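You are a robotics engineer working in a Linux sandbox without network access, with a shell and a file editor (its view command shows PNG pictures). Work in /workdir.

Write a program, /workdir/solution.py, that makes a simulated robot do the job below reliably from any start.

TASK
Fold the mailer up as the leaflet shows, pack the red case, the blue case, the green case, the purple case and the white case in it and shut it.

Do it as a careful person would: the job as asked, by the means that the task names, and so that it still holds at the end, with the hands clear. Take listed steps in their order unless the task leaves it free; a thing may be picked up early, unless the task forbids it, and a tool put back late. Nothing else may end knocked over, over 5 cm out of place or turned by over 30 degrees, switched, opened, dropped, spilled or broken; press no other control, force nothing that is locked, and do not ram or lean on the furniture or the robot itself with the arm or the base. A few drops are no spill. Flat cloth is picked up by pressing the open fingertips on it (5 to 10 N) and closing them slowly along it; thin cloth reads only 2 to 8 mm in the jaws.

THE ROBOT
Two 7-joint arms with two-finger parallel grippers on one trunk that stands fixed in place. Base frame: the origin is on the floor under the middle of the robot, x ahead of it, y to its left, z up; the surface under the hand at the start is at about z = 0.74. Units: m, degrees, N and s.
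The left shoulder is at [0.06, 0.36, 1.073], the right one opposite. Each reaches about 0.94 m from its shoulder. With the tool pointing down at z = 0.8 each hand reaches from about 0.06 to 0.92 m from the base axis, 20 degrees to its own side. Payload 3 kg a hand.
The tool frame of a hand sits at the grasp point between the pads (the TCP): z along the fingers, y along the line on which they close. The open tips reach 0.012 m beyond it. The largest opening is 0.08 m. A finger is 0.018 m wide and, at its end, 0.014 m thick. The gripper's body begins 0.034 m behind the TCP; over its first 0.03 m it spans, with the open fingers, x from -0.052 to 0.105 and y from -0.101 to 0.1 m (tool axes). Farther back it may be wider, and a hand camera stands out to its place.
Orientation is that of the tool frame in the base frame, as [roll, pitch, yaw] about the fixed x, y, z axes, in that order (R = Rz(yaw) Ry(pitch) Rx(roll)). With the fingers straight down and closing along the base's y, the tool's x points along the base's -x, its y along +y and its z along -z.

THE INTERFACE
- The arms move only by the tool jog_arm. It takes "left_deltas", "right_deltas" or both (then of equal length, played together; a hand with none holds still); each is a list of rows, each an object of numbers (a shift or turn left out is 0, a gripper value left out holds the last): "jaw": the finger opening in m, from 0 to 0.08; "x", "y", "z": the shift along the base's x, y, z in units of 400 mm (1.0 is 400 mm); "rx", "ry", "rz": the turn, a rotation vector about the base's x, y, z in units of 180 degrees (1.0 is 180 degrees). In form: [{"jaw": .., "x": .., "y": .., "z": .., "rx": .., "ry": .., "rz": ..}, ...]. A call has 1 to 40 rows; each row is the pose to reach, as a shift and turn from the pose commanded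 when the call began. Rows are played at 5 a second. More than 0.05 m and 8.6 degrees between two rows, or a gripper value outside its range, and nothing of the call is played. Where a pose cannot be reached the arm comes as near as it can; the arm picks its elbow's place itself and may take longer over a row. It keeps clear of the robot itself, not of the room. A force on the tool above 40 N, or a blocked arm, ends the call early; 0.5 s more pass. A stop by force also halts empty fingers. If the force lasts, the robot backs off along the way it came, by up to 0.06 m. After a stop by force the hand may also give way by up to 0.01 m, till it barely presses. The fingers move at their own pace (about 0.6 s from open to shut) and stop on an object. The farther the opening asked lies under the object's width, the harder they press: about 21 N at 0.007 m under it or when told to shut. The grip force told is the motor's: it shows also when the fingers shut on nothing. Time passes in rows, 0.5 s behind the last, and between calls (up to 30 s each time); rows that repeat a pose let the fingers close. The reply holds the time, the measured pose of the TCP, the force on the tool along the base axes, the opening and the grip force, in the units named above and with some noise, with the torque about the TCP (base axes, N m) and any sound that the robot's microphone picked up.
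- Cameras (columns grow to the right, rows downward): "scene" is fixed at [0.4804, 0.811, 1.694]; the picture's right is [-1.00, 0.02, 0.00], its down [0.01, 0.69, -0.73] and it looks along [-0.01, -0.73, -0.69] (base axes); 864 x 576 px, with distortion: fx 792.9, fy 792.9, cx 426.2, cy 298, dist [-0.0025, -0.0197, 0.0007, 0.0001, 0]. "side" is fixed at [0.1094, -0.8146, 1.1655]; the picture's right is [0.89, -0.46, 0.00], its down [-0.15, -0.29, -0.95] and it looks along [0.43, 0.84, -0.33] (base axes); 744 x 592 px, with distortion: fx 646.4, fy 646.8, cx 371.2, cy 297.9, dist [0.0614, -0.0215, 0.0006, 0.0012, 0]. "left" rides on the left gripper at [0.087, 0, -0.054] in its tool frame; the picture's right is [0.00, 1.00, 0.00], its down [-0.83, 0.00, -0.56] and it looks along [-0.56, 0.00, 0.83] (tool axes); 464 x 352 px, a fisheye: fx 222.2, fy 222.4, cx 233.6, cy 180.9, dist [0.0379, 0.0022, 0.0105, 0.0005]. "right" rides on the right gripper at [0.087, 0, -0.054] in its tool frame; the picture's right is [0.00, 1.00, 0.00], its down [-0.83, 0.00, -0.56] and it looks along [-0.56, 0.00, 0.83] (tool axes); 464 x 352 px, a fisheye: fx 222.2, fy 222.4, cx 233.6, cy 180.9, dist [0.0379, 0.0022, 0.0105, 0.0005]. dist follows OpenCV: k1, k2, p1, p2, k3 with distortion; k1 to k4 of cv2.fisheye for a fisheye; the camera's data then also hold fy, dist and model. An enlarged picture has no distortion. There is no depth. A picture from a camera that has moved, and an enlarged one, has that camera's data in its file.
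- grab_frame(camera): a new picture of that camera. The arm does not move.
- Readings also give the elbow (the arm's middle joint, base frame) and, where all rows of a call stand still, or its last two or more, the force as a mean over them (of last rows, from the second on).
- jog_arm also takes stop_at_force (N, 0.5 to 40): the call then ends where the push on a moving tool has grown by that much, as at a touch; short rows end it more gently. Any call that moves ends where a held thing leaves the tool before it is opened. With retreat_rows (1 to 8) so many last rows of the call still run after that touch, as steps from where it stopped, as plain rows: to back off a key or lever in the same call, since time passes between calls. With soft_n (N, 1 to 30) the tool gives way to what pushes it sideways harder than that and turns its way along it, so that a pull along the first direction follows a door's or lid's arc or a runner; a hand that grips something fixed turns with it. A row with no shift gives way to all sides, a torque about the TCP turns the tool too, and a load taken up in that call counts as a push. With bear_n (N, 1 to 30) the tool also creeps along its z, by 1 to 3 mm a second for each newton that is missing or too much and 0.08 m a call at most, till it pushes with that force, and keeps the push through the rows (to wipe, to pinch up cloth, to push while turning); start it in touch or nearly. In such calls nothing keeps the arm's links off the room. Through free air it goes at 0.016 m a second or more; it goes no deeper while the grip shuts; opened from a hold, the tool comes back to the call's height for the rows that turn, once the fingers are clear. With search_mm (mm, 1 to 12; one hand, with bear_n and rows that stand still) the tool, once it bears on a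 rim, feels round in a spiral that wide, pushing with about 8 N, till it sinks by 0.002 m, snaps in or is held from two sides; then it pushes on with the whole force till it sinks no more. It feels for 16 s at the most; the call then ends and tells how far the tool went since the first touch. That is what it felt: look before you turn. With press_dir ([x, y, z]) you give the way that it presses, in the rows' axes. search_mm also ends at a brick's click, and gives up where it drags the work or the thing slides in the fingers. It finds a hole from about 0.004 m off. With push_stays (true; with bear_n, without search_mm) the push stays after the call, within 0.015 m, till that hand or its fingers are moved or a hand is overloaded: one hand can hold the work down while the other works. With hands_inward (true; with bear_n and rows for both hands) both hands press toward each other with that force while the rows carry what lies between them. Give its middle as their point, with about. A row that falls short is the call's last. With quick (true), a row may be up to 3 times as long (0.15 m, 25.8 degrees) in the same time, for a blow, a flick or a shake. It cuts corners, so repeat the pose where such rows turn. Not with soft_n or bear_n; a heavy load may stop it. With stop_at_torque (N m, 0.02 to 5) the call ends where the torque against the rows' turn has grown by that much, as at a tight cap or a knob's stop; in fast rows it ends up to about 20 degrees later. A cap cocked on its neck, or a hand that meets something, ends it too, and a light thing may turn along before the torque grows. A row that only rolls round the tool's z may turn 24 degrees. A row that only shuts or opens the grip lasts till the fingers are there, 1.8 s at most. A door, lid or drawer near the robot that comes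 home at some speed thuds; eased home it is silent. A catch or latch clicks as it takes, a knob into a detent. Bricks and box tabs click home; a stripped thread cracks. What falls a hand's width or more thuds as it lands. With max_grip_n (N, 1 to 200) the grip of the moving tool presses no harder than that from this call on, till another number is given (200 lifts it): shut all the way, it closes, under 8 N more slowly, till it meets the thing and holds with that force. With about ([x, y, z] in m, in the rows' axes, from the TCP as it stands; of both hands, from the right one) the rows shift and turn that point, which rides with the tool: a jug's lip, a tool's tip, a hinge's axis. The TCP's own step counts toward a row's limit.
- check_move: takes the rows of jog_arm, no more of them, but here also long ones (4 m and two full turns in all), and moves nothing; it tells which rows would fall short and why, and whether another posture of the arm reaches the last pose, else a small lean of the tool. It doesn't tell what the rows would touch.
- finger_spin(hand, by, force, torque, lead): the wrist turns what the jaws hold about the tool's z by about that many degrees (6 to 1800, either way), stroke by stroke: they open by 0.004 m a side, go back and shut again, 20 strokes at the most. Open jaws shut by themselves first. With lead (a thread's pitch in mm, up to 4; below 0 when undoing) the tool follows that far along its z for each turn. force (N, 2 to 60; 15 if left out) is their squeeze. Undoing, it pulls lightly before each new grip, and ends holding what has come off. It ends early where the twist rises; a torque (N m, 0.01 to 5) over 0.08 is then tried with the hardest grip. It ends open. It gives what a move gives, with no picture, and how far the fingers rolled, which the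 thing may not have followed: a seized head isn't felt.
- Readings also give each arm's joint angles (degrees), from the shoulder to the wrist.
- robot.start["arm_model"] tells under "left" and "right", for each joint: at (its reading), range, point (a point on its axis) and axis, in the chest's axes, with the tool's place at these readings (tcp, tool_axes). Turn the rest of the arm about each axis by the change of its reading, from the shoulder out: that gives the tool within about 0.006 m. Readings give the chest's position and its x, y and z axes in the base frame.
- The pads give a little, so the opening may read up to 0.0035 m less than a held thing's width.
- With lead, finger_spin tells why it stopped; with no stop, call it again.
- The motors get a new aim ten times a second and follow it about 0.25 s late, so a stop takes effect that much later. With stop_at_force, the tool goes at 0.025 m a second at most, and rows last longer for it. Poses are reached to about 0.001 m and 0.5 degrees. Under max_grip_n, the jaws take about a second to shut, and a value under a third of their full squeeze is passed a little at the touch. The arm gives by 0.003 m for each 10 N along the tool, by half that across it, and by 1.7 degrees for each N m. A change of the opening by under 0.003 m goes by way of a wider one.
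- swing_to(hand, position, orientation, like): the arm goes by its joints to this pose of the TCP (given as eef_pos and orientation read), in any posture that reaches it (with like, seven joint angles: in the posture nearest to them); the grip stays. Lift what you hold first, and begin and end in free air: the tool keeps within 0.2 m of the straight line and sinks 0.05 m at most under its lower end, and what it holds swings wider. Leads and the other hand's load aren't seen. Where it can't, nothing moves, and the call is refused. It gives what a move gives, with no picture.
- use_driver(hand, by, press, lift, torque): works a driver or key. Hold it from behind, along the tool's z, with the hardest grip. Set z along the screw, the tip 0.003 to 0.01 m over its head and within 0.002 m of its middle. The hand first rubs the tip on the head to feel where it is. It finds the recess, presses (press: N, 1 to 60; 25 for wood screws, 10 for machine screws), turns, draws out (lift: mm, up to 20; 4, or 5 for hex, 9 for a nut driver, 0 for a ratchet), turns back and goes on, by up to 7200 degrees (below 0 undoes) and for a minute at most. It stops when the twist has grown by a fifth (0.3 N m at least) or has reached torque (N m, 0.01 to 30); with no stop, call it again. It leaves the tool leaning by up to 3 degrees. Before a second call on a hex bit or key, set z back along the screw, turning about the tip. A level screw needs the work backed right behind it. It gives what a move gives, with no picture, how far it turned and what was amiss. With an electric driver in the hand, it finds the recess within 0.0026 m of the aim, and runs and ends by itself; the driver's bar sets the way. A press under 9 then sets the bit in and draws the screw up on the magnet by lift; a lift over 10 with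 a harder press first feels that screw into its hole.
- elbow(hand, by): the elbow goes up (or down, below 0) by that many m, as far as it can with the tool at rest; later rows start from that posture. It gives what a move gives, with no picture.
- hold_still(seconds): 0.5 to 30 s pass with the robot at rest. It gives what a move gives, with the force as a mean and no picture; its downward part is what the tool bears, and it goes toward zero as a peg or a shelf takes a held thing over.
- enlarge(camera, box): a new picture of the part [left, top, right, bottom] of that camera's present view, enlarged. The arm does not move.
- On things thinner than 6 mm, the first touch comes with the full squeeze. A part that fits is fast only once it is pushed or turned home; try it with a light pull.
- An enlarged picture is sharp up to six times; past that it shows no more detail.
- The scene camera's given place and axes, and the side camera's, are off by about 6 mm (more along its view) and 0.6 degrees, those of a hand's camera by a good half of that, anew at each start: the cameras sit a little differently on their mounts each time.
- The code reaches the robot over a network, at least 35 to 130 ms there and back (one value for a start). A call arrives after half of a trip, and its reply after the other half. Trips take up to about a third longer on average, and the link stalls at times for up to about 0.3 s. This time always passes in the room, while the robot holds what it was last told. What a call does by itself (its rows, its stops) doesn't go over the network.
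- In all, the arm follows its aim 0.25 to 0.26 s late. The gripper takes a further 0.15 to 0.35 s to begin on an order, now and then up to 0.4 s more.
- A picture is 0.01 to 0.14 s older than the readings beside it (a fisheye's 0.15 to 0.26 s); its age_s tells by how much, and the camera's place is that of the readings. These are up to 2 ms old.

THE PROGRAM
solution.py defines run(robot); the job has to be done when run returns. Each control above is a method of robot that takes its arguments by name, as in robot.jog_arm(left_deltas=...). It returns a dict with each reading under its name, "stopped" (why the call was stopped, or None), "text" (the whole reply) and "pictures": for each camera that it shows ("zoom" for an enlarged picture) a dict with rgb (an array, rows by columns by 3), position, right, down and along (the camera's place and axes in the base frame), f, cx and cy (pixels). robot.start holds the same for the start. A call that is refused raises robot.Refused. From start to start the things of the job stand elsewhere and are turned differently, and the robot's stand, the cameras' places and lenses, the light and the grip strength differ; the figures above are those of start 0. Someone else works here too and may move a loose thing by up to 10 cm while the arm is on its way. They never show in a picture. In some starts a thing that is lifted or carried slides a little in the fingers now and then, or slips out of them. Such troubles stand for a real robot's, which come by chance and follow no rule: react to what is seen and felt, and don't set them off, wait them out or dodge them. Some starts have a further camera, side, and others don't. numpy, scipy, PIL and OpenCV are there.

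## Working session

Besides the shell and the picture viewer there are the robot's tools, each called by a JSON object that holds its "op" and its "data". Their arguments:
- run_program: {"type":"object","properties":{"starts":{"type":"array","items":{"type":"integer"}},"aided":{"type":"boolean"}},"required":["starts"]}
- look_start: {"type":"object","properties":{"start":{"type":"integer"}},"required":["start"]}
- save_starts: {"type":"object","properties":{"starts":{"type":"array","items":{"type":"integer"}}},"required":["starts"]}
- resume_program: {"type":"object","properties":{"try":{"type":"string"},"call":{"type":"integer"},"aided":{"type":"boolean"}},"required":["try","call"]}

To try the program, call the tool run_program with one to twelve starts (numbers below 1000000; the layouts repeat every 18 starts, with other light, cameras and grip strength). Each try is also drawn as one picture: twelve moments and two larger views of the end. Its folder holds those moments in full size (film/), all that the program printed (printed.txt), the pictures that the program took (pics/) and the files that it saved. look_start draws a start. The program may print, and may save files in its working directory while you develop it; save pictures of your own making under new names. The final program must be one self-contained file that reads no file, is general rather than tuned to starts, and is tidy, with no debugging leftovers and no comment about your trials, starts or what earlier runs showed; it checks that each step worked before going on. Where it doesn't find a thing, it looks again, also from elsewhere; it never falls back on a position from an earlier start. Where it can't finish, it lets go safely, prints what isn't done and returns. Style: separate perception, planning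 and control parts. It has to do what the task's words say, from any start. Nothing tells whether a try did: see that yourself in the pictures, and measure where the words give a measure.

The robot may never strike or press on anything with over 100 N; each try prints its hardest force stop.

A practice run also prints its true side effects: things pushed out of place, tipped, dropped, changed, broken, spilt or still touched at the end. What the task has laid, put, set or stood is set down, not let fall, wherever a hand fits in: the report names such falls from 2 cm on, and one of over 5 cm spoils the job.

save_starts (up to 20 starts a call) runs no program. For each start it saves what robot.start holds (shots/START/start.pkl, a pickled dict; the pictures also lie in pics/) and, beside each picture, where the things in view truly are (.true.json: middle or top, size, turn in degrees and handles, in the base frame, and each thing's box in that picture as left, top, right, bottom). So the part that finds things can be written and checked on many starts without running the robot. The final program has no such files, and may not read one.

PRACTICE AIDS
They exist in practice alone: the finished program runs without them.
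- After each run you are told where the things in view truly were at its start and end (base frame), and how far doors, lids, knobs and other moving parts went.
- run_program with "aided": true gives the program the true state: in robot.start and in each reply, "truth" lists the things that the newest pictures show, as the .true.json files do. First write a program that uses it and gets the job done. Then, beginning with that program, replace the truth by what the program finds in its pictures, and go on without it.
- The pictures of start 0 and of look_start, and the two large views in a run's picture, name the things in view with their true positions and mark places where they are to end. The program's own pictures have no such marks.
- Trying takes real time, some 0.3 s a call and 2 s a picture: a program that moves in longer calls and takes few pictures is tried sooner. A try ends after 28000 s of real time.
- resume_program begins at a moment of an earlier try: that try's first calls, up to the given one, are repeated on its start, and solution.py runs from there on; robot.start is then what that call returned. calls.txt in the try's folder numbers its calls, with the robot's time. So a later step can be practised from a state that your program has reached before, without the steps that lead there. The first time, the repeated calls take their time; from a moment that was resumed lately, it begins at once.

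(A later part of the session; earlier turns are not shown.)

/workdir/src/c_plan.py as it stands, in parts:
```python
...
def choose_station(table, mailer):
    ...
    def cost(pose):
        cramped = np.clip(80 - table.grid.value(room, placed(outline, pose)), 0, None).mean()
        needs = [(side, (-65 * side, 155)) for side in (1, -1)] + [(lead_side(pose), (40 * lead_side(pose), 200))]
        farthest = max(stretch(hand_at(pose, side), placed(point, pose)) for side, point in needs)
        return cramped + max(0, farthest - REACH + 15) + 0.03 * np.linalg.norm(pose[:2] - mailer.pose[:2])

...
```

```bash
        raise Hitch('the fingers missed the front wall')
    tip_mailer(hand, tilt)


def tip_mailer(hand, tilt):
    foot = vec(-55, -58, 0)
    hand.go(Pose(foot + rot('x', tilt) @ (0, 5, 27), rot('x', tilt) @ tool(180)), turn=1.5)


def crease_flap(hand):
    """Pinches the flap up against a finger that stands on the lid."""
    preload, top = vec(-11.4, 0), 111
    hand.lower(flap_pinch((FLAP_LENGTH + 6, -8), 0, -10))
    hand.go(*[flap_pinch((FLAP_LENGTH, -8), 12, -10)] * 5, max_grip_n=15)
    hand.go(*[flap_pinch(preload + (FLAP_LENGTH - k, 9.5 * k - 8), None, 10 * k - 10) for k in steps(0, 1, 0.2)])
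    hand.go(*[flap_pinch(preload + (FLAP_LENGTH - 1, 1.5), None, 8, 1.2)] * 2, step=2)
    path, jaw = [], 100
    for angle in range(21, top + 1, 3):
        pose = flap_pinch(preload + flap_tip(angle), np.interp(angle, (20, 45, 80), (6, 4, 1.5)), 8, 1.2)
        if pose.jaw < jaw - 3.2 or angle == top:
            jaw = pose.jaw
        path.append(pose.opened(jaw))
    hand.go(*path)
    hand.arms.wait(2)
    clear = preload + (0.9 * FLAP_LENGTH, 0.6 * FLAP_LENGTH)
    hand.go(*[flap_pinch(preload + flap_tip(90), 0, 8, 1.2)] * 2, *[flap_pinch(clear, 0, 8, 1.2)] * 2)
    hand.go(flap_pinch(clear, None, -2), flap_pinch(clear, None, -60), step=15)


def raise_back_wall(lead, helper):
    """Lifts the lid by its nose till the back wall's fold is set; the helper holds the tipped mailer."""
    def lifting(wall):
        return nose_push(wall, min(13, wall), np.interp(wall, (3, 15), (-10, 0)))

    lead.lower(far_pad((LEAD_X, 212, 3), -10, 80))
    lead.go(far_pad((LEAD_X, 199, 3), -10, 80), *[lifting(wall) for wall in (4, 6, 8, 11, 14)], step=15)
    tip_mailer(helper, 0)
    lead.go(*[lifting(wall) for wall in (*steps(14, 66, 4), *steps(66, 20, 6))], far_pad((LEAD_X, 205, 130), 0, 80))


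def lower_lid(lead, helper, wall):
    """Swings the lid over from where its back wall rests and leaves the lead holding it a little open."""
    helper.pin(fingertip((-85, -57.9, 39.6), tool(-90, 20), (-4.5, 0), 0), 20)
    lead.lower(nose_push(wall - 5, 0).shifted(y=12))
    lead.go(nose_push(wall - 5, 0), nose_push(wall, 0), nose_push(wall + 3, 5),
            *[nose_push(angle, 13) for angle in steps(wall + 4, 82, 4)])
    lead.go(*[lid_press(83, 85, 42)] * 2, step=6)
    lead.go(*[lid_press(np.interp(gape, (70, 85), (90, 84)), gape, np.interp(gape, (62, 72, 85), (56, 45, 42)),
                        np.interp(gape, (62, 75), (-7, 0))) for gape in np.arange(82, 61, -2.5)])
    helper.lift(80)
    helper.go(Pose(vec(-190, -20, 130), tool(180)), Pose(vec(-190, 20, 190), tool(180, 6)), nose_press(70, 30), nose_press(70, 30))
    helper.arms.sync([helper.name])
    helper.go(nose_press(70, 3), *[nose_press(gape) for gape in (67, 64, 61, 58)])
    gapes = steps(58, 24, 3)
    lead.arms.move({**helper.path([nose_press(gape) for gape in gapes]),
                    **lead.path([lid_press(90, gape, 52, np.interp(gape, (24, 40, 56), (-2, 0, -5)), sink=-2) for gape in gapes])})
    lead.go(*[lid_press(90, 24, 52, 0, sink=1)] * 2, step=4)
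    helper.go(nose_press(24, 25), Pose(vec(-190, -20, 130), tool(180)))


def tuck_flap(hand):
    """Bends the flap under, leads it in behind the front wall and presses the lid home."""
    hand.go(lid_press(90, 24, 52, 4), step=4)
    for flap, squeeze in (62, 0), (74, 1), (86, 2), (96, 2), (104, 3):
        hand.go(*[tucking_grip(24, flap, 34, 52, squeeze, 1)] * 3, max_grip_n=200)
    for gape, distance in (24, 29), (22, 25), (19, 22), (16, 19):
        hand.go(*[tucking_grip(gape, 104, distance, 52, None, 2)] * 2, turn=2)
    for gape, distance in (15, 18), (13, 17), (11, 15):
        hand.go(*[tucking_grip(gape, 104, distance, 57, 1, 3)] * 3, turn=2)
    hand.go(*[lid_press(90, 11, 57, 0, 64, 3)] * 3, turn=3)
    for gape in 7, 4, 1, -1:
        hand.go(*[lid_press(90, gape, 57, -6, 64, 3)] * 2, turn=3)
        if hand.force[2] > 13:
            break
    hand.go(far_pad((LEAD_X, 10, 60), -6, 64), step=5)


def grip_case(hand, grasp, case):
    """Takes a case from the table and lifts it to carrying height."""
    if hand.go(grasp.pose(case.pose, GRIP_HEIGHT + 22), grasp.pose(case.pose, GRIP_HEIGHT), step=5, stop_at_force=5):
        raise Hitch('something was in the way of the fingers')
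    hand.grip(0, max_grip_n=200)
    if abs(hand.opening - CASE_WIDTH + 1.5) > 3.5:
        hand.grip(52)
        raise Hitch('the fingers did not close on the case')
    hand.go(grasp.pose(case.pose, CARRY_HEIGHT), step=15, carrying=True)


def set_down_case(hand, pose):
    """Lowers a held case, which should stand at this pose of the hand, till it bears on something, and lets go."""
    if hand.opening < CASE_WIDTH - 6:
        raise Hitch('the case slipped out of the fingers')
    if not hand.go(pose.shifted(z=5), step=5, stop_at_force=3):
        hand.go(pose.shifted(z=-6), step=1, stop_at_force=2)
    hand.grip(44)
    hand.go(hand.aim.shifted(z=20), pose.at_height(85), pose.at_height(85), step=20)
E
cat > src/e_job.py <<'E'


# ======================================================================================================================
# The job
# ======================================================================================================================

class Unfinished(Exception):
    """The job cannot be taken further."""


class Job:
    def __init__(self, robot):
        self.arms = Arms(robot)
        self.mailer = self.table = self.station = None
        self.cases, self.packed = {}, {}

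    def stages(self):
        return [('finding the mailer and the cases', self.survey),
                ('folding up the sides', self.fold_sides),
                ('folding in the ears', self.fold_ears),
                ('bringing the mailer to the edge of the table', self.go_to_station),
                ('folding and latching the front wall', self.fold_front),
                ('folding the wings', self.fold_wings),
                ('folding the flap and the back wall', self.fold_back),
                ('packing the cases', self.pack),
                ('shutting the lid', self.shut)]

    # ---- Looking ----

    def views(self, middle, spread, height, inward=False, lean=0.0):
        """Pictures from both hands, held on either side of a place."""
        self.arms.travel({hand: Pose(vec(middle[0], middle[1] + side * spread, height), tool(90 * side if inward else 180, lean), 80)
                          for hand, side in (('left', 1), ('right', -1))})
        return [self.arms.view(hand) for hand in SHOULDER]

    def wide_views(self, x=580):
        return self.views((x, 0), 150, 330, lean=-12)

    def near_views(self):
        return self.views(placed(PIVOT, self.mailer.pose), 130, TRAVEL_HEIGHT, inward=True, lean=-10)

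    def low_views(self):
        return self.views(placed(PIVOT, self.mailer.pose) - (60, 0), 130, 150)

    def survey(self):
        for x in 580, 480, 680:
            views = self.wide_views(x)
            fit = fit_mailer(views, search_mailer(views, Mailer(vec(600, 0, 0)), range(-180, 180, 6)))
            self.mailer = fit.mailer
            if fit.matched > 0.3:
                views += self.low_views() + self.near_views()
                fit = fit_mailer(views, self.mailer, calibrate=True)
                self.mailer, self.arms.mounts = fit.mailer, fit.mounts
                self.cases = find_cases(views, CASES, vec(620, 0), vec(300, 420))
                self.table = map_table(views, self.mailer, self.cases.values())
                if fit.matched > 0.75 and self.table:
                    break
        else:
            raise Unfinished('the mailer or the edge of the table was not found')
        for name in CASES:
            if name not in self.cases:
                self.search_case(name)
        self.station = choose_station(self.table, self.mailer)

    def look(self, *unsure):
        """Measures where the mailer and the loose cases are now, and the folds that have just been worked on."""
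        views = []
        for vantage in self.near_views, self.low_views, self.wide_views:
            views += vantage()
            fit = refit_mailer(views, self.mailer, unsure)
            if fit.matched > 0.6:
                self.mailer = fit.mailer
                for name, case in self.cases.items():
                    self.cases.update(find_cases(views, [name], case.pose[:2], 110))
                return
        raise Unfinished('the mailer could not be made out')

    def search_case(self, name):
        """Looks all over the table for a case that is not where it was thought to be."""
        middle = placed(PIVOT, self.mailer.pose)
        for vantage in [self.near_views, self.wide_views] + [partial(self.views, (x, middle[1]), 210, 200) for x in (700, 560, 430)]:
            found = find_cases(vantage(), [name], vec(620, 0), vec(300, 420))
            if found:
                self.cases.update(found)
                return
        raise Unfinished(f'the {name} case was not found')

    # ---- Trying ----

    def hands(self, side=None):
        """The hand on a side of the mailer and the other one, in a frame in which that side is +x."""
        side = side or lead_side(self.station)
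        return [Hand(self.arms, hand_at(self.mailer.pose, s), Frame(self.mailer.pose, side)) for s in (side, -side)]

    def stand_aside(self, hand):
        side = 1 if hand == 'left' else -1
        middle = placed(PIVOT, self.mailer.pose)
        self.arms.travel({hand: Pose(vec(min(middle[0], 560), middle[1] + 330 * side, 230), tool(90 * side))})

    def free_hands(self):
        """Opens fingers that may hold card and lifts both hands straight up."""
        for name in SHOULDER:
            hand = Hand(self.arms, name)
            if hand.measured.at[2] < TRAVEL_HEIGHT - 20:
                with suppress(Hitch):
                    if hand.arms.readings[f'{name}_grasp_force'] > 5 and hand.opening > 0.8:
                        hand.grip(hand.opening + 14)
                with suppress(Hitch):
                    hand.lift()

    def attempt(self, action, expected, done, tries=4):
        """Repeats an action, which should leave the folds as expected, till a look shows that it is done."""
        for _ in range(tries):
            if done():
                return
            self.make_room()
            try:
                action()
            except Hitch as hitch:
                print(f'Looking again: {hitch}')
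            self.free_hands()
            self.mailer = self.mailer.moved(folds=expected)
            self.look(*expected)
        if not done():
            raise Unfinished(f'it did not work in {tries} tries')

    def fold(self, name):
        return self.mailer.folds.get(name, 0)

    # ---- Folding ----

    def fold_sides(self):
        for side in 1, -1:
            name = f'side{side:+}'

            def action():
                lead, helper = self.hands(side)
                helper.pin_card(-58, 0, 28)
                fold_panel(lead, 96.5, 0, 37.5, self.fold(name), 150, 12)

            self.attempt(action, {name: 90}, lambda: self.fold(name) > 75, 6)

    def fold_ears(self):
        for side in 1, -1:
            ears = {f'front ear{side:+}': -1, f'back ear{side:+}': 1}

            def action():
                lead, helper = self.hands(side)
                helper.pin_card(-62, 0, 20)
                for name, end in ears.items():
                    if self.fold(name) < 65:
                        fold_ear(lead, self.fold(f'side{side:+}'), end)

            self.attempt(action, dict.fromkeys(ears, 87), lambda: min(map(self.fold, ears)) >= 65)

    def at_station(self):
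        off = self.mailer.pose - self.station
        return abs(self.table.depth(self.mailer.pose[:2]) - 85) < 9 and np.hypot(*off[:2]) < 25 and abs(wrap(off[2])) < 5

    def go_to_station(self):
        def action():
            slide = plan_slide(self.mailer.pose, self.station)
            self.stand_aside(other_hand(slide.hand))
            slide_mailer(self.arms, self.mailer, slide)
            self.mailer = self.mailer.moved(self.station)

        self.attempt(action, {}, self.at_station)

    def fold_front(self):
        def action():
            lead, helper = self.hands()
            helper.pin_card(-50, 85, 28, 80)
            if self.fold('wall top') < 35:
                curl_front(lead)
            hook_front(lead)
            helper.lift()
            helper.travel(Pose(vec(-150, 40, TRAVEL_HEIGHT), tool(180)))
            press_inner_wall(lead)
            latch_front(lead)

        self.attempt(action, {'front wall': 90, 'wall top': 82, 'inner wall': 97}, lambda: self.fold('front wall') > 80, 1)

    def fold_wings(self):
        for side in 1, -1:
            name = f'wing{side:+}'

            def action():
                lead, helper = self.hands(side)
                helper.pin_card(-65, 155, 28)
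                fold_panel(lead, 91.8, 155, 30, self.fold(name), 158, 10)

            self.attempt(action, {name: 95}, lambda: self.fold(name) > 80, 6)

    def fold_back(self):
        def flap():
            lead, helper = self.hands()
            hold_front_wall(helper, 4.5)
            crease_flap(lead)
            tip_mailer(helper, 0)

        def back_wall():
            lead, helper = self.hands()
            hold_front_wall(helper, 4.5)
            raise_back_wall(lead, helper)

        self.attempt(flap, {'flap': 65}, lambda: self.fold('flap') > 45)
        self.attempt(back_wall, {'back wall': 24}, lambda: self.fold('back wall') > 14)

    def shut(self):
        def action():
            lead, helper = self.hands()
            lower_lid(lead, helper, self.fold('back wall'))
            tuck_flap(lead)

        self.attempt(action, {'back wall': 90, 'lid': 90}, lambda: self.fold('lid') > 84, 1)

    # ---- Moving cases ----

    def reserved(self):
        """Distance of each cell of the table from the room that the folding still needs."""
        if self.at_station():
            polygons = [placed(STATION_ROOM, self.mailer.pose)]
        else:
            narrow = self.mailer.moved(folds={name: 90 for name in PANELS if 'side' in name or 'ear' in name})
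            polygons = [placed(STATION_ROOM, self.station)] + plan_slide(self.mailer.pose, self.station).swept(narrow)
        if min(self.fold(name) for name in PANELS if 'ear' in name) < 65:
            polygons += [placed(room, self.mailer.pose) for room in SIDES_ROOM]
        return clearance(self.table.grid, self.table.grid.mask(polygons))

    def obstacles(self, name):
        return Obstacles(self.table, self.mailer, [case for case in self.cases.values() if case.name != name])

    def make_room(self):
        """Moves loose cases out of the way of the folding."""
        for _ in range(12):
            reserved = self.reserved()
            in_the_way = [name for name, case in self.cases.items() if self.table.grid.value(reserved, case.outline()).min() < 4]
            if not in_the_way:
                return
            name = min(in_the_way, key=lambda name: choose_grasp(self.cases[name], self.obstacles(name))[1])
            try:
                self.park(name, reserved)
            except Hitch as hitch:
                print(f'Looking again: {hitch}')
                self.free_hands()
                self.look()
        raise Unfinished('the cases could not be moved out of the way')

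    def approach(self, name):
        """Brings a hand over a case, as its own camera then sees it. Returns the hand and its grasp."""
        for _ in range(6):
            case = self.cases[name]
            grasp = choose_grasp(case, self.obstacles(name))[0]
            other = other_hand(grasp.hand)
            if np.linalg.norm(self.arms.measured(other).at[:2] - case.pose[:2]) < 300:
                self.stand_aside(other)
            hand = Hand(self.arms, grasp.hand)
            hand.travel(grasp.pose(case.pose, 80, 52))
            seen = find_cases([self.arms.view(grasp.hand)], [name], case.pose[:2], 110).get(name)
            if not seen:
                self.search_case(name)
                continue
            self.cases[name] = seen
            turn = wrap(seen.pose[2] - grasp.azimuth, 90)
            if np.linalg.norm(seen.pose[:2] - case.pose[:2]) < 10 and abs(turn) < 10:
                return hand, replace(grasp, azimuth=grasp.azimuth + turn)
        raise Hitch(f'the {name} case was not where it had been seen')

    def park(self, name, reserved):
        hand, grasp = self.approach(name)
        case = self.cases[name]
        parking = choose_parking(self.table, case, hand.name, self.obstacles(name), reserved)
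        if parking is None:
            raise Unfinished(f'there is no room to put the {name} case aside')
        place, azimuth = parking
        if grasp.lean:
            azimuth = grasp.azimuth
        grip_case(hand, grasp, case)
        goal = replace(grasp, azimuth=azimuth).pose(place, GRIP_HEIGHT)
        hand.go(*[goal.at_height(CARRY_HEIGHT)] * 2, step=25, carrying=True)
        set_down_case(hand, goal)
        self.cases[name] = Case(name, vec(*place, azimuth))

    def pack(self):
        for name in CASES:
            for _ in range(5):
                try:
                    self.pack_case(name)
                    break
                except Hitch as hitch:
                    print(f'Looking again: {hitch}')
                    self.free_hands()
                    self.look()
            else:
                raise Unfinished(f'the {name} case could not be packed')
        self.look()

    def pack_case(self, name):
        if choose_grasp(self.cases[name], self.obstacles(name))[0].lean > 2:
            self.park(name, self.reserved())
        hand, grasp = self.approach(name)
        case = self.cases[name]
        other = other_hand(hand.name)
        if np.linalg.norm(self.arms.measured(other).at[:2] - self.mailer.pose[:2]) < 300:
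            self.stand_aside(other)
        free = [slot for slot in SLOTS if all(np.linalg.norm(placed(slot, self.mailer.pose) - packed.pose[:2]) > 25
                                              for packed in self.packed.values())]
        slot = min(free, key=lambda slot: (not slot[0], np.linalg.norm(placed(slot, self.mailer.pose) - case.pose[:2])))
        azimuth = self.mailer.pose[2] - 90 if slot[0] else self.mailer.pose[2] + 180 * (hand.name != hand_at(self.mailer.pose, 1))
        goal = Pose(vec(*placed(slot, self.mailer.pose), GRIP_HEIGHT + CARD), tool(azimuth))
        grip_case(hand, grasp, case)
        way = [replace(hand.aim, at=vec(*point, CARRY_HEIGHT)) for point in way_round_lid(self.mailer, case.pose)]
        hand.go(*way, *[goal.at_height(CARRY_HEIGHT)] * 2, step=25, carrying=True)
        hand.arms.sync([hand.name])
        set_down_case(hand, goal)
        self.packed[name] = replace(self.cases.pop(name), pose=vec(*goal.at[:2], azimuth))


def run(robot):
    job = Job(robot)
    stages = job.stages()
    for number, (_, stage) in enumerate(stages):
        try:
            stage()
        except (Unfinished, Hitch) as trouble:
            job.free_hands()
            print(f'Stopped, since {trouble}. Not done: ' + '; '.join(name for name, _ in stages[number:]) + '.')
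            return
    print('The mailer is folded, packed and shut.')
E
python3 - <<'E'
p='/workdir/src/a_geom.py'; s=open(p).read()
s=s.replace("from dataclasses import dataclass, field, replace\n","from contextlib import suppress\nfrom dataclasses import dataclass, field, replace\nfrom functools import partial\n").replace("import time\n","")
open(p,'w').write(s)
p='/workdir/src/c_plan.py'; s=open(p).read()
s=s.replace('''def lead_side(pose):''','''def other_hand(hand):
    return 'left' if hand == 'right' else 'right'


def lead_side(pose):''')
open(p,'w').write(s)
p='/workdir/src/b_see.py'; s=open(p).read()
s=s.replace('''    fit = Fit(*unpack(x), (abs(errors) < 1.5).sum() / max(expected, 30), np.sqrt(np.diag(np.linalg.inv(normal))[:3]))
    fit.dbg = (matches, errors, x[-1])
    return fit
''','''    return Fit(*unpack(x), (abs(errors) < 1.5).sum() / max(expected, 30), np.sqrt(np.diag(np.linalg.inv(normal))[:3]))


def best_fold(views, mailer, name):
    """The mailer with that fold at the angle whose outline covers the card best; in doubt it stays as it is."""
    def score(angle):
        trial = mailer.moved(folds={name: angle})
        covered = sum(((view.card - 0.5) * view.clear * view.silhouette(trial, 1)).sum() for view in views)
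        return covered - 0.5 * abs(angle - mailer.folds.get(name, 0))

    return mailer.moved(folds={name: max([mailer.folds.get(name, 0), *range(0, 121, 8)], key=score)})


def refit_mailer(views, guess, unsure=()):
    """Fits a mailer that may have been shifted, and whose `unsure` folds may be at any angle."""
    loose = {**{name: 3 for name, angle in guess.folds.items() if angle}, **dict.fromkeys(unsure, 8)}
    fits = []
    for start in lambda: guess, lambda: search_mailer(views, guess, range(-30, 31, 6)):
        fit = fit_mailer(views, start(), loose)
        if unsure:
            mailer = guess.moved(fit.mailer.pose)
            for name in unsure:
                mailer = best_fold(views, mailer, name)
            fit = fit_mailer(views, mailer, loose, reaches=(6, 4, 3))
        fits.append(fit)
        if fit.matched > 0.75:
            break
    return max(fits, key=lambda fit: fit.matched)
''')
open(p,'w').write(s)
E
cat > dev/debug.py <<'E'


# ---------------- development wrapper ----------------
import pickle, sys, base64, time, traceback
np.set_printoptions(precision=1, suppress=True, linewidth=220)
LOG=open('log.txt','w')
def log(*a): print(*a,file=LOG); LOG.flush()
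TN={'front wall':'front wall','wall top':'wall top','inner wall':'inner wall','back wall':'back wall','lid':'lid','flap':'lid flap'}
for _s,_w in ((1,'right'),(-1,'left')):
    TN.update({f'side{_s:+}':_w+' side',f'front ear{_s:+}':_w+' front ear',f'back ear{_s:+}':_w+' back ear',f'wing{_s:+}':_w+' lid wing'})
def short(n): return ''.join(w[0] for w in n.replace('+1','').replace('-1','').split())+('+' if '+' in n else '-' if '-' in n else '')
class Spy:
    def __init__(s,robot,n=0):
        s.r=robot; s.Refused=robot.Refused; s.n=n; s.T={}; s.now={}; s.job=None; s.last={}; s.t=0
        s.start=robot.start
        if 'left_eef_pos' not in s.start: s.start=robot.hold_still(seconds=.5); s.n+=1
        s.take(s.start)
    def take(s,r):
        s.now={t['name']:t for t in r.get('truth') or []}; s.T.update(s.now); s.t=r.get('time',s.t)
    def truth(s):
        m=s.T.get('mailer')
        if not m: return None
        return Mailer(vec(*np.array(m['centre'][:2])*1000,m['yaw']),{k:s.T['mailer '+v]['now'] for k,v in TN.items() if 'mailer '+v in s.T})
    def __getattr__(s,name):
        def call(**kw):
            r=getattr(s.r,name)(**kw); s.n+=1; s.take(r)
            if 'time' not in r: return r
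            f=sys._getframe(1); names=[]; fr=None
            while f:
                c=f.f_code.co_name; o=f.f_locals.get('self')
                if isinstance(o,Hand) and fr is None: fr=o.frame
                if c not in ('move','go','run','attempt','call','<lambda>','action') and f.f_code.co_filename==Job.look.__code__.co_filename: names.append(f'{c}:{f.f_lineno}' if len(names)==0 else c)
                f=f.f_back
            fr=fr or (Frame(s.job.mailer.pose) if s.job and s.job.mailer else Frame())
            o=f"{s.n} {s.t:.0f}s {'<'.join(names[:3])}"
            for h in SHOULDER:
                if h+'_deltas' in kw or np.linalg.norm(r[h+'_wrist_force'])>2.5:
                    p=fr.turn.T@(np.array(r[h+'_eef_pos'])*1000-TABLE_Z*UP-fr.origin); F=fr.turn.T@np.array(r.get(h+'_mean force',r[h+'_wrist_force']))
                    o+=f" |{h[0]} {p[0]:.0f},{p[1]:.1f},{p[2]:.1f} F{F[0]:.0f},{F[1]:.0f},{F[2]:.0f} j{r[h+'_opening']*1000:.1f}" if h+'_deltas' in kw else f" |{h[0]} F{np.linalg.norm(F):.0f}"
            m=s.truth()
            if m:
                ch={k:v for k,v in m.folds.items() if abs(v-s.last.get(k,0))>=2}; s.last.update(ch)
                o+=' | '+' '.join(f'{short(k)}={v:.0f}' for k,v in ch.items())
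                if 'pose' not in s.last or np.abs(wrap(m.pose-s.last['pose'])).max()>1.5 or abs(s.T['mailer']['tilt']-s.last['tilt'])>1.5:
                    s.last['pose']=m.pose; s.last['tilt']=s.T['mailer']['tilt']; q=fr.turn.T@(vec(*m.pose[:2],0)-fr.origin); o+=f" M{q[0]:.1f},{q[1]:.1f},{m.pose[2]:.0f} t{s.last['tilt']}"
            extra=[l[:130] for l in r['text'].split('\n') if l.strip() and not l.startswith(('left_','right_','time:','chest','left joints','right joints','stops so far'))]
            extra=['touch' if 'as much as was asked' in l else l for l in extra]
            log(o,*extra); return r
        return call
    def snap(s,name,cam='side',at=(0,0,30),size=300):
        try: c=s.r.grab_frame(camera=cam)['pictures'][cam]
        except s.Refused: cam='scene'; c=s.r.grab_frame(camera=cam)['pictures'][cam]
        m=s.truth() or s.job.mailer; d=vec(*placed(at[:2],m.pose),at[2]+TABLE_Z)/1000-c['position']; z=d@c['along']
        u=c['cx']+c['f']*(d@c['right'])/z; v=c['cy']+c['f']*(d@c['down'])/z
        H,W=c['rgb'].shape[:2]; w=c['f']*size/2000/z; hh=w*H/W; u=np.clip(u,w,W-w); v=np.clip(v,hh,H-hh)
        im=np.ascontiguousarray(s.r.enlarge(camera=cam,box=[int(u-w),int(v-hh),int(u+w),int(v+hh)])['pictures']['zoom']['rgb'][...,::-1]); s.n+=2
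        cv2.putText(im,name,(5,22),0,0.7,(0,255,255),2); cv2.imwrite(f's_{s.n:03d}.png',im)
SPY=None; VIEWS=[]
_view=Arms.view
def view(self,hand):
    v=_view(self,hand); VIEWS.append(dict(n=SPY.n,hand=hand,pic={k:x for k,x in v.picture.items()},opening=self.opening(hand),mount=v.mount,grey=v.grey,T=dict(SPY.T),guess=SPY.job.mailer and (SPY.job.mailer.pose,SPY.job.mailer.folds))); return v
Arms.view=view
_refit=refit_mailer
def refit_mailer(views,guess,unsure=()):
    t=time.process_time(); f=_refit(views,guess,unsure); m=SPY.truth(); o=f'  FIT {len(views)}v matched {f.matched:.2f} cpu {time.process_time()-t:.1f}'
    if m: o+=f' err {wrap(f.mailer.pose-m.pose)} '+' '.join(f"{short(k)}={v:.0f}/{m.folds.get(k,-99):.0f}" for k,v in f.mailer.folds.items() if k in unsure or abs(v-m.folds.get(k,0))>6)
    else: o+=f' {f.mailer.pose} '+' '.join(f"{short(k)}={f.mailer.folds[k]:.0f}" for k in unsure)
    log(o); return f
_find=find_cases
def find_cases(views,names,centre,reach,*a,**k):
    F=_find(views,names,centre,reach,*a,**k); o=''
    for n in names:
        t=SPY.T.get(n+' case'); c=F.get(n)
        if c is None:
            if len(views)!=2: o+=f' {n}:none'
        elif t:
            e=np.linalg.norm(c.pose[:2]-np.array(t['centre'][:2])*1000); a_=wrap(c.pose[2]-t['yaw'],90)
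            if e>3 or abs(a_)>4 or len(views)==1: o+=f' {n}:{c.pose[:2].round()} m{c.merit:.2f} e{e:.1f} a{a_:.0f}'
    if o: log('  CASES',o)
    return F
_print=print
def print(*a,**k):
    _print(*a,**k)
    if 'file' not in k: _print('  PRINT',*a,file=LOG)
def state(job):
    plain=lambda o:{k:v for k,v in vars(o).items()}
    t=job.table
    return dict(mailer=job.mailer and plain(job.mailer),cases={n:plain(c) for n,c in job.cases.items()},packed={n:plain(c) for n,c in job.packed.items()},
        table=t and (np.packbits(t.free),t.edge),mounts=job.arms.mounts,greys=job.arms.greys,n=SPY.n,
        rest={k:v for k,v in vars(job).items() if k not in ('arms','mailer','cases','packed','table')})
def restore(job,S):
    job.mailer=Mailer(**S['mailer']); job.cases={n:Case(**c) for n,c in S['cases'].items()}; job.packed={n:Case(**c) for n,c in S['packed'].items()}
    g=Grid((200,-600),(1100,600),3.0); job.table=Table(g,np.unpackbits(S['table'][0])[:g.shape[0]*g.shape[1]].reshape(g.shape).astype(bool),S['table'][1])
    job.arms.mounts=S['mounts']; job.arms.greys=S['greys']; vars(job).update(S['rest'])
def run(robot):
    global SPY
    import zlib
    S=STATE and pickle.loads(zlib.decompress(base64.b64decode(STATE)))
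    SPY=Spy(robot,S['n'] if S else 0); SPY.job=job=Job(SPY); states={}
    if S: restore(job,S)
    try:
        for k,(name,stage) in list(enumerate(job.stages()))[FIRST:LAST+1]:
            states[k]=state(job); log(f'#### {k} {name} (call {SPY.n}, {SPY.t:.0f} s)'); stage()
            if k==0: log('  mailer',job.mailer.pose,'edge',job.table.edge,'station',job.station,'lead',lead_side(job.station))
        states[LAST+1]=state(job); log('#### END',SPY.n,f'{SPY.t:.0f} s')
    except (Unfinished,Hitch) as e:
        log('#### FAILED',e); print('FAILED',e); job.free_hands()
    except Exception:
        log('#### CRASH',traceback.format_exc()); raise
    finally:
        pickle.dump(states,open('states.pkl','wb')); pickle.dump(VIEWS,open('views.pkl','wb'))
        m=SPY.truth()
        if m: log('  TRUE',' '.join(f'{short(k)}={v:.0f}' for k,v in m.folds.items()),'|',' '.join(f"{n[0]}{Frame(m.pose).from_table(Pose(np.array(SPY.T[n+' case']['centre'])*1000-740*UP,np.eye(3))).at.round()}" for n in CASES if n+' case' in SPY.T))
E
cat > mk <<'E'
#!/usr/bin/env python3
"""mk final | mk dev [last] | mk dev last run first [extra.py]"""
import sys,glob,pickle,zlib,base64
src=''.join(open(f).read() for f in sorted(glob.glob('/workdir/src/[a-e]_*.py')))
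a=sys.argv[1:]; extra=''.join(open(x).read() for x in a if x.endswith('.py')); a=[x for x in a if not x.endswith('.py')]
if a[0]=='dev':
    last=int(a[1]) if len(a)>1 else 8; first=0; st=None
    if len(a)>2:
        d=glob.glob('/workdir/runs/'+a[2]+'*')[0]; first=int(a[3]); S=pickle.load(open(d+'/states.pkl','rb'))[first]
        st=base64.b64encode(zlib.compress(pickle.dumps(S))).decode(); print('resume',d,'call',S['n'])
    src+=open('/workdir/dev/debug.py').read()+f'FIRST,LAST,STATE={first},{last},{st!r}\n'+extra
compile(src,'solution.py','exec'); open('/workdir/solution.py','w').write(src)
E
cat > lg <<'E'
#!/bin/bash
# lg run [stage-regex] : log of stages; lg run : summary
for d in /workdir/runs/$1*; do echo "== $(basename $d)"
if [ -z "$2" ]; then grep -E '^#### (FAILED|END|CRASH)|PRINT|  mailer|TRUE|passed its|blocked|leant|out of reach|heard: .*thud|held thing|^ *File|Error' $d/log.txt | cut -c1-200
else awk -v p="^#### ($2) " '/^####/{on=($0~p)} on' $d/log.txt | grep -vE "${3:-travel|lift:}" | cut -c1-190; fi; done
E
chmod +x lg mk; ./mk dev && cd dev && python3 - <<'E'
from load import *
from lay import things
ims=[]
for s in (0,2,3,7,13,15):
    D=pickle.load(open(f'../runs/053_start{s}/data.pkl','rb')); t0=time.process_time() if 0 else 0
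    V=[View(d['cam'],d['pic'],80,np.zeros(6)) for d in D if d['cam']!='scene' and d['tag']!='turned']
    for v in V[2:]: v.balance(V[v.hand=='right'].grey)
    f=fit_mailer(V,fit_mailer(V[:2],search_mailer(V[:2],Mailer(vec(600,0,0)),range(-180,180,6))).mailer,calibrate=True)
    j=Job.__new__(Job); j.mailer=f.mailer; j.cases=find_cases(V,CASES,vec(620,0),vec(300,420)); j.table=map_table(V,j.mailer,j.cases.values()); j.station=choose_station(j.table,j.mailer)
    sl=plan_slide(j.mailer.pose,j.station); res=j.reserved(); g=j.table.grid
    im=np.dstack([j.table.free*120+40]*3).astype(np.uint8); im[res==0]+=np.array([60,30,0],np.uint8); im[g.mask([x[0] for x in j.mailer.faces().values()])]=(200,150,90)
    o=f'{s} {j.mailer.pose} st {j.station} lead {lead_side(j.station)} slide {sl.hand} {sl.side} {sl.azimuth} {len(sl.poses)}'
    for c in j.cases.values(): im[g.mask([c.outline()])]=(255,0,0)
    for _ in range(6):
        w=[n for n,c in j.cases.items() if g.value(res,c.outline()).min()<4]
        if not w: break
        n=min(w,key=lambda n: choose_grasp(j.cases[n],j.obstacles(n))[1]); gr,c=choose_grasp(j.cases[n],j.obstacles(n)); pk=choose_parking(j.table,j.cases[n],gr.hand,j.obstacles(n),res)
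        o+=f'\n   {n} {gr.hand} az{gr.azimuth%360:.0f} lean{gr.lean:.0f} c{c:.0f} -> {pk}'
        if pk is None: break
        j.cases[n]=Case(n,vec(*pk[0],pk[1])); im[g.mask([j.cases[n].outline()])]=(0,255,0)
    print(o); ims.append(im[::-1,::-1][30:,20:-20])
mont(ims,3,'../v/m.png')
E
```

```text
0 [ 487.92 -113.37  -69.25] st [435. -70. -90.] lead 1 slide right 1 -90 5
   red left az164 lean0 c53 -> (array([506., 138.]), np.float64(180.0))
   blue left az181 lean0 c73 -> (array([740.,  75.]), np.float64(180.0))
2 [475.61  51.52 -59.57] st [435.  50. -90.] lead -1 slide left -1 -90 7
   white right az198 lean0 c73 -> (array([ 722., -114.]), np.float64(180.0))
3 [479.16  31.72 104.59] st [435. -50. -90.] lead 1 slide left -1 -90 34
   white right az146 lean0 c71 -> (array([ 731., -204.]), np.float64(180.0))
   green left az165 lean0 c78 -> (array([704., 147.]), np.float64(180.0))
   blue left az200 lean0 c81 -> (array([749.,  57.]), np.float64(180.0))
7 [641.64  82.52 -83.34] st [585.   0. -90.] lead 1 slide left -1 -90 9
   white right az183 lean0 c80 -> None
13 [ 658.52  -95.28 -107.11] st [585.   0. -90.] lead 1 slide right 1 -90 11
   red left az228 lean0 c74 -> (array([ 533., -240.]), np.float64(90.0))
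   blue left az240 lean0 c92 -> None
15 [ 479.07  106.42 -107.4 ] st [431.7   48.77 -89.5 ] lead -1 slide left -1 -90 6
   red left az243 lean0 c72 -> (array([731., 201.]), np.float64(180.5))
   blue left az67 lean0 c96 -> (array([596., 264.]), np.float64(90.5))
```

View /workdir/v/m.png

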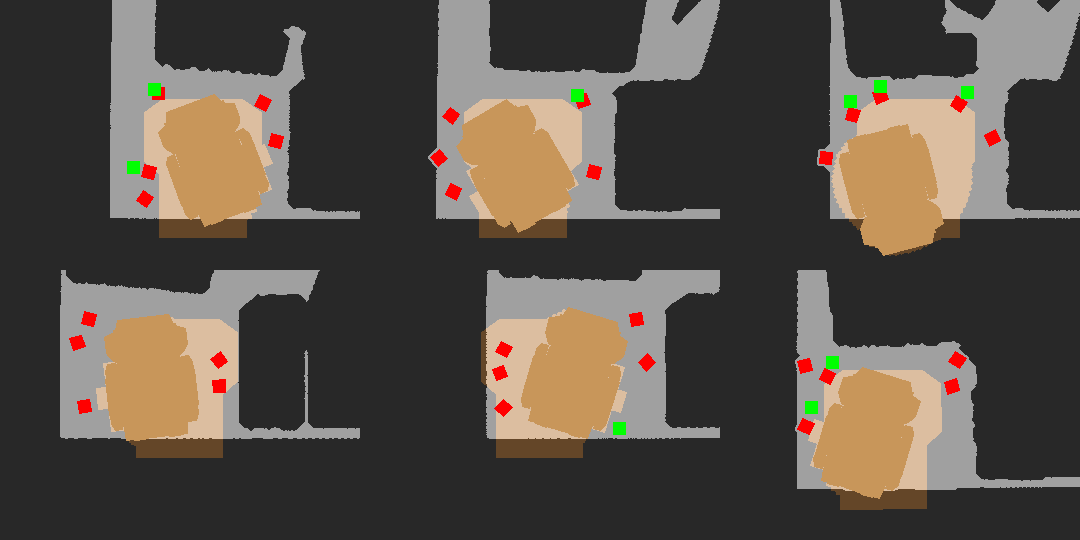

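```bash
cd /workdir && sed -i 's/needs = \[(side, (-65 \* side, 155))/needs = [(side, (65 * side, 155))/' src/c_plan.py && ./mk dev 3
```

```text
(no output)
```

{"op": "run_program", "data": {"starts": [4,3,7,0], "aided": true}}

```text
start 4: the program ran to its end; ended at 287 s after 120 calls; force stops 1, the hardest at 40 N; side effects: none; picture: runs/055_start4/film.png
truly, at the start (base frame, m): mailer middle [0.547, 0.011, 0.741], turned -76.0 degrees; red case middle [0.559, 0.287, 0.753], turned -109.0 degrees; mailer inside top [0.549, 0.012, 0.743], turned -76.0 degrees; blue case middle [0.748, 0.236, 0.753], turned 63.0 degrees; green case middle [0.633, 0.238, 0.753], turned -141.0 degrees; purple case middle [0.435, -0.18, 0.753], turned -25.0 degrees; white case middle [0.752, -0.123, 0.753], turned 8.0 degrees; mailer right back ear middle [0.647, -0.083, 0.741], turned to 0.0 degrees (shut 90.0, open 0.0); mailer right side middle [0.575, -0.101, 0.741], turned to 0.0 degrees (shut 90.0, open 0.0); mailer right lid wing middle [0.716, -0.056, 0.741], turned to 0.0 degrees (shut 90.0, open 0.0); wooden cloth tray middle [0.564, -0.32, 0.76], turned -90.0 degrees; mailer right front ear middle [0.501, -0.118, 0.741], turned to 0.0 degrees (shut 90.0, open 0.0); mailer back wall middle [0.621, 0.029, 0.741], turned to -0.0 degrees (shut 90.0, open 0.0); mailer lid middle [0.689, 0.045, 0.741], turned to -0.0 degrees (shut 90.0, open 0.0); casting flask middle [0.734, 0.48, 0.816], turned 90.0 degrees; mailer lid flap middle [0.752, 0.061, 0.741], turned to 0.0 degrees (shut 90.0, open 0.0)
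truly, at the end (base frame, m): mailer middle [0.434, 0.036, 0.741], turned -90.0 degrees; red case middle [0.559, 0.287, 0.753], turned -109.0 degrees; mailer inside top [0.436, 0.036, 0.743], turned -90.0 degrees; blue case middle [0.748, 0.236, 0.753], turned 63.0 degrees; green case middle [0.641, 0.246, 0.753], turned -179.0 degrees; purple case middle [0.435, -0.18, 0.753], turned -25.0 degrees; white case middle [0.752, -0.123, 0.753], turned 8.0 degrees; mailer left back ear middle [0.489, 0.113, 0.761], turned to 84.1 degrees (shut 90.0, open 0.0); mailer left side middle [0.434, 0.134, 0.76], turned to 86.9 degrees (shut 90.0, open 0.0); mailer right back ear middle [0.491, -0.042, 0.762], turned to 81.5 degrees (shut 90.0, open 0.0); mailer right side middle [0.435, -0.063, 0.76], turned to 82.2 degrees (shut 90.0, open 0.0); mailer left front ear middle [0.377, 0.111, 0.761], turned to 79.8 degrees (shut 90.0, open 0.0); mailer right front ear middle [0.376, -0.041, 0.763], turned to 77.5 degrees (shut 90.0, open 0.0); mailer left lid wing middle [0.581, 0.142, 0.742], turned to -0.0 degrees (shut 90.0, open 0.0); mailer right lid wing middle [0.582, -0.069, 0.742], turned to 0.1 degrees (shut 90.0, open 0.0); mailer back wall middle [0.509, 0.036, 0.742], turned to 0.0 degrees (shut 90.0, open 0.0)
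truly, parts that move: mailer right back ear turns from 90 (shut) to 0 (open) degrees: 0 at the start, -27.9 to 142.2 on the way, 81.5 at the end; mailer right side turns from 90 (shut) to 0 (open) degrees: 0 at the start, 0 to 146.1 on the way, 82.2 at the end; mailer right lid wing turns from 90 (shut) to 0 (open) degrees: 0 at the start, 0 to 0.1 on the way, 0.1 at the end; mailer right front ear turns from 90 (shut) to 0 (open) degrees: 0 at the start, -28 to 135.7 on the way, 77.5 at the end; mailer back wall turns from 90 (shut) to 0 (open) degrees: -0 at the start, -0 to 0.2 on the way, 0 at the end; mailer lid turns from 90 (shut) to 0 (open) degrees: -0 at the start, -0.1 to -0 on the way, 0 at the end; mailer lid flap turns from 90 (shut) to 0 (open) degrees: 0 at the start, 0 to 0 on the way, -0 at the end; mailer left back ear turns from 90 (shut) to 0 (open) degrees: 0 at the start, -26.1 to 145.6 on the way, 84.1 at the end
Looking again: stopped in row 1 (left hand): the force on the tool passed its limit at 40 N (the readings are from after the stop); the commanded pose is now the measured one

start 3: the program ran to its end; ended at 334 s after 149 calls; force stops 0; side effects: red case was let fall 2 cm into its place; picture: runs/055_start3/film.png
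truly, at the start (base frame, m): mailer middle [0.48, 0.032, 0.741], turned 105.0 degrees; red case middle [0.535, 0.22, 0.753], turned 174.0 degrees; mailer inside top [0.478, 0.031, 0.743], turned 105.0 degrees; blue case middle [0.721, 0.057, 0.753], turned -71.0 degrees; green case middle [0.665, 0.14, 0.753], turned 166.0 degrees; purple case middle [0.594, -0.278, 0.753], turned 117.0 degrees; white case middle [0.696, -0.177, 0.753], turned -125.0 degrees; casting flask middle [0.734, 0.38, 0.816], turned 90.0 degrees; claw ring pattern middle [0.561, 0.387, 0.766], turned -99.0 degrees; claw ring pattern middle [0.561, 0.429, 0.766], turned -87.0 degrees; claw ring pattern middle [0.561, 0.471, 0.766], turned -95.0 degrees; drilled block middle [0.584, 0.45, 0.747], turned -90.0 degrees; crest ring pattern middle [0.607, 0.513, 0.766], turned -83.0 degrees; mailer right front ear middle [0.524, 0.162, 0.741], turned to 0.0 degrees (shut 90.0, open 0.0); claw ring pattern middle [0.561, 0.513, 0.766], turned -83.0 degrees; wooden cloth tray middle [0.564, -0.42, 0.76], turned -90.0 degrees
truly, at the end (base frame, m): mailer middle [0.492, 0.06, 0.741], turned 108.0 degrees; red case middle [0.467, 0.004, 0.756], turned 134.0 degrees; mailer inside top [0.49, 0.06, 0.743], turned 108.0 degrees; blue case middle [0.739, 0.048, 0.753], turned -90.0 degrees; green case middle [0.695, 0.147, 0.753], turned -180.0 degrees; purple case middle [0.594, -0.278, 0.753], turned 117.0 degrees; white case middle [0.731, -0.196, 0.753], turned -90.0 degrees; mailer left back ear middle [0.453, -0.039, 0.76], turned to 44.7 degrees (shut 90.0, open 0.0); mailer left side middle [0.522, -0.032, 0.76], turned to 87.2 degrees (shut 90.0, open 0.0); mailer back wall middle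 [0.42, 0.037, 0.742], turned to 0.0 degrees (shut 90.0, open 0.0); mailer left front ear middle [0.58, 0.006, 0.761], turned to 54.3 degrees (shut 90.0, open 0.0); mailer right back ear middle [0.414, 0.116, 0.761], turned to 81.3 degrees (shut 90.0, open 0.0); mailer lid middle [0.354, 0.015, 0.742], turned to -0.0 degrees (shut 90.0, open 0.0); mailer left lid wing middle [0.384, -0.086, 0.742], turned to 0.0 degrees (shut 90.0, open 0.0); mailer front wall middle [0.563, 0.084, 0.742], turned to 0.1 degrees (shut 90.0, open 0.0); mailer right side middle [0.461, 0.153, 0.76], turned to 85.5 degrees (shut 90.0, open 0.0)
truly, parts that move: mailer right front ear turns from 90 (shut) to 0 (open) degrees: 0 at the start, -28.2 to 146 on the way, 84 at the end; mailer left front ear turns from 90 (shut) to 0 (open) degrees: -0 at the start, -28 to 95 on the way, 54.3 at the end; mailer inner wall turns from 90 (shut) to 0 (open) degrees: 0 at the start, 0 to 0 on the way, -0 at the end; mailer wall top turns from 90 (shut) to 0 (open) degrees: -0 at the start, -0 to 0.4 on the way, 0.4 at the end; mailer left side turns from 90 (shut) to 0 (open) degrees: 0 at the start, 0 to 146.1 on the way, 87.2 at the end; mailer front wall turns from 90 (shut) to 0 (open) degrees: -0 at the start, -0 to 0.1 on the way, 0.1 at the end; mailer right side turns from 90 (shut) to 0 (open) degrees: 0 at the start, 0 to 146.3 on the way, 85.5 at the end; mailer left back ear turns from 90 (shut) to 0 (open) degrees: 0 at the start, -27.9 to 80.6 on the way, 44.7 at the end
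Looking again: a pose was out of reach
Looking again: a pose was out of reach
FAILED a pose was out of reach

start 7: the program ran to its end; ended at 269 s after 110 calls; force stops 0; side effects: none; picture: runs/055_start7/film.png
truly, at the start (base frame, m): mailer middle [0.642, 0.082, 0.741], turned -83.0 degrees; red case middle [0.598, 0.284, 0.753], turned -169.0 degrees; mailer inside top [0.643, 0.083, 0.743], turned -83.0 degrees; blue case middle [0.788, 0.307, 0.753], turned 107.0 degrees; green case middle [0.861, 0.273, 0.753], turned 75.0 degrees; purple case middle [0.737, -0.12, 0.753], turned -52.0 degrees; white case middle [0.659, -0.12, 0.753], turned -176.0 degrees; mailer right front ear middle [0.58, -0.041, 0.741], turned to 0.0 degrees (shut 90.0, open 0.0); mailer right side middle [0.655, -0.032, 0.741], turned to 0.0 degrees (shut 90.0, open 0.0); mailer inner wall middle [0.524, 0.068, 0.741], turned to -0.0 degrees (shut 90.0, open 0.0); mailer left front ear middle [0.553, 0.188, 0.741], turned to 0.0 degrees (shut 90.0, open 0.0); mailer wall top middle [0.545, 0.071, 0.741], turned to -0.0 degrees (shut 90.0, open 0.0); mailer front wall middle [0.567, 0.074, 0.741], turned to -0.0 degrees (shut 90.0, open 0.0); wooden cloth tray middle [0.714, -0.27, 0.76], turned -90.0 degrees; mailer left side middle [0.628, 0.197, 0.741], turned to 0.0 degrees (shut 90.0, open 0.0); mailer right back ear middle [0.729, -0.023, 0.741], turned to 0.0 degrees (shut 90.0, open 0.0)
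truly, at the end (base frame, m): mailer middle [0.579, 0.086, 0.742], turned -89.0 degrees; red case middle [0.598, 0.284, 0.753], turned -169.0 degrees; mailer inside top [0.581, 0.086, 0.743], turned -89.0 degrees; blue case middle [0.788, 0.307, 0.753], turned 107.0 degrees; green case middle [0.861, 0.273, 0.753], turned 75.0 degrees; purple case middle [0.758, -0.123, 0.753], turned 90.0 degrees; white case middle [0.659, -0.12, 0.753], turned -176.0 degrees; mailer right back ear middle [0.636, 0.009, 0.762], turned to 82.8 degrees (shut 90.0, open 0.0); mailer left back ear middle [0.634, 0.164, 0.761], turned to 83.5 degrees (shut 90.0, open 0.0); mailer right side middle [0.581, -0.013, 0.76], turned to 82.6 degrees (shut 90.0, open 0.0); mailer left side middle [0.578, 0.184, 0.76], turned to 86.6 degrees (shut 90.0, open 0.0); mailer right front ear middle [0.523, 0.009, 0.763], turned to 79.9 degrees (shut 90.0, open 0.0); mailer left front ear middle [0.521, 0.161, 0.761], turned to 79.5 degrees (shut 90.0, open 0.0); mailer left lid wing middle [0.726, 0.193, 0.742], turned to 0.1 degrees (shut 90.0, open 0.0); mailer right lid wing middle [0.728, -0.017, 0.742], turned to 0.0 degrees (shut 90.0, open 0.0); mailer back wall middle [0.655, 0.087, 0.742], turned to -0.1 degrees (shut 90.0, open 0.0)
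truly, parts that move: mailer right front ear turns from 90 (shut) to 0 (open) degrees: 0 at the start, -25.1 to 140 on the way, 79.9 at the end; mailer right side turns from 90 (shut) to 0 (open) degrees: 0 at the start, 0 to 144.8 on the way, 82.6 at the end; mailer inner wall turns from 90 (shut) to 0 (open) degrees: -0 at the start, -0 to -0 on the way, -0 at the end; mailer left front ear turns from 90 (shut) to 0 (open) degrees: 0 at the start, -25.1 to 139.3 on the way, 79.5 at the end; mailer wall top turns from 90 (shut) to 0 (open) degrees: -0 at the start, -0 to -0 on the way, -0 at the end; mailer front wall turns from 90 (shut) to 0 (open) degrees: -0 at the start, -0 to 0.1 on the way, 0.1 at the end; mailer left side turns from 90 (shut) to 0 (open) degrees: 0 at the start, 0 to 144.8 on the way, 86.6 at the end; mailer right back ear turns from 90 (shut) to 0 (open) degrees: 0 at the start, -25.1 to 144.5 on the way, 82.8 at the end

start 0: the program ran to its end; ended at 233 s after 100 calls; force stops 1, the hardest at 40 N; side effects: none; picture: runs/055_start0/film.png
truly, at the start (base frame, m): mailer middle [0.489, -0.114, 0.741], turned -69.0 degrees; red case middle [0.492, 0.09, 0.753], turned -16.0 degrees; mailer inside top [0.49, -0.113, 0.743], turned -69.0 degrees; blue case middle [0.728, 0.063, 0.753], turned -87.0 degrees; green case middle [0.41, 0.102, 0.753], turned -126.0 degrees; purple case middle [0.701, -0.251, 0.753], turned 151.0 degrees; white case middle [0.586, -0.29, 0.753], turned -14.0 degrees; wooden cloth tray middle [0.564, -0.42, 0.76], turned -90.0 degrees; casting flask middle [0.734, 0.38, 0.816], turned 90.0 degrees; mailer right side middle [0.53, -0.221, 0.741], turned to 0.0 degrees (shut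 90.0, open 0.0); mailer right front ear middle [0.459, -0.248, 0.741], turned to 0.0 degrees (shut 90.0, open 0.0); mailer right back ear middle [0.599, -0.194, 0.741], turned to 0.0 degrees (shut 90.0, open 0.0); mailer left lid wing middle [0.589, 0.037, 0.741], turned to 0.0 degrees (shut 90.0, open 0.0); claw ring pattern middle [0.561, 0.387, 0.766], turned -99.0 degrees; mailer right lid wing middle [0.664, -0.159, 0.741], turned to 0.0 degrees (shut 90.0, open 0.0); mailer left back ear middle [0.517, 0.02, 0.741], turned to 0.0 degrees (shut 90.0, open 0.0)
truly, at the end (base frame, m): mailer middle [0.495, -0.117, 0.741], turned -69.0 degrees; red case middle [0.497, 0.139, 0.753], turned -2.0 degrees; mailer inside top [0.496, -0.116, 0.743], turned -69.0 degrees; blue case middle [0.74, 0.066, 0.753], turned -92.0 degrees; green case middle [0.41, 0.102, 0.753], turned -126.0 degrees; purple case middle [0.701, -0.251, 0.753], turned 151.0 degrees; white case middle [0.586, -0.29, 0.753], turned -14.0 degrees; mailer left side middle [0.46, -0.025, 0.76], turned to 86.2 degrees (shut 90.0, open 0.0); mailer left back ear middle [0.527, 0.005, 0.759], turned to -11.3 degrees (shut 90.0, open 0.0); mailer left front ear middle [0.388, -0.048, 0.76], turned to -11.3 degrees (shut 90.0, open 0.0); mailer back wall middle [0.565, -0.089, 0.742], turned to 0.1 degrees (shut 90.0, open 0.0); mailer front wall middle [0.425, -0.144, 0.742], turned to 0.0 degrees (shut 90.0, open 0.0); mailer wall top middle [0.404, -0.151, 0.742], turned to 0.2 degrees (shut 90.0, open 0.0); mailer right back ear middle [0.575, -0.169, 0.762], turned to 82.7 degrees (shut 90.0, open 0.0); mailer inner wall middle [0.384, -0.159, 0.742], turned to -0.0 degrees (shut 90.0, open 0.0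); mailer right front ear middle [0.469, -0.208, 0.762], turned to 80.7 degrees (shut 90.0, open 0.0)
truly, parts that move: mailer right side turns from 90 (shut) to 0 (open) degrees: 0 at the start, 0 to 145.7 on the way, 84.4 at the end; mailer right front ear turns from 90 (shut) to 0 (open) degrees: 0 at the start, -27.7 to 141.1 on the way, 80.7 at the end; mailer right back ear turns from 90 (shut) to 0 (open) degrees: 0 at the start, -27.7 to 143.6 on the way, 82.7 at the end; mailer left lid wing turns from 90 (shut) to 0 (open) degrees: 0 at the start, 0 to 0 on the way, -0 at the end; mailer right lid wing turns from 90 (shut) to 0 (open) degrees: 0 at the start, 0 to 0 on the way, -0 at the end; mailer left back ear turns from 90 (shut) to 0 (open) degrees: 0 at the start, -25.2 to 0.2 on the way, -11.3 at the end; mailer back wall turns from 90 (shut) to 0 (open) degrees: -0 at the start, -0 to 0.2 on the way, 0.1 at the end; mailer lid turns from 90 (shut) to 0 (open) degrees: -0 at the start, -0.1 to -0 on the way, -0.1 at the end
Looking again: stopped in row 1 (left hand): the force on the tool passed its limit at 40 N (the readings are from after the stop); the commanded pose is now the measured one
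FAILED a pose was out of reach
```

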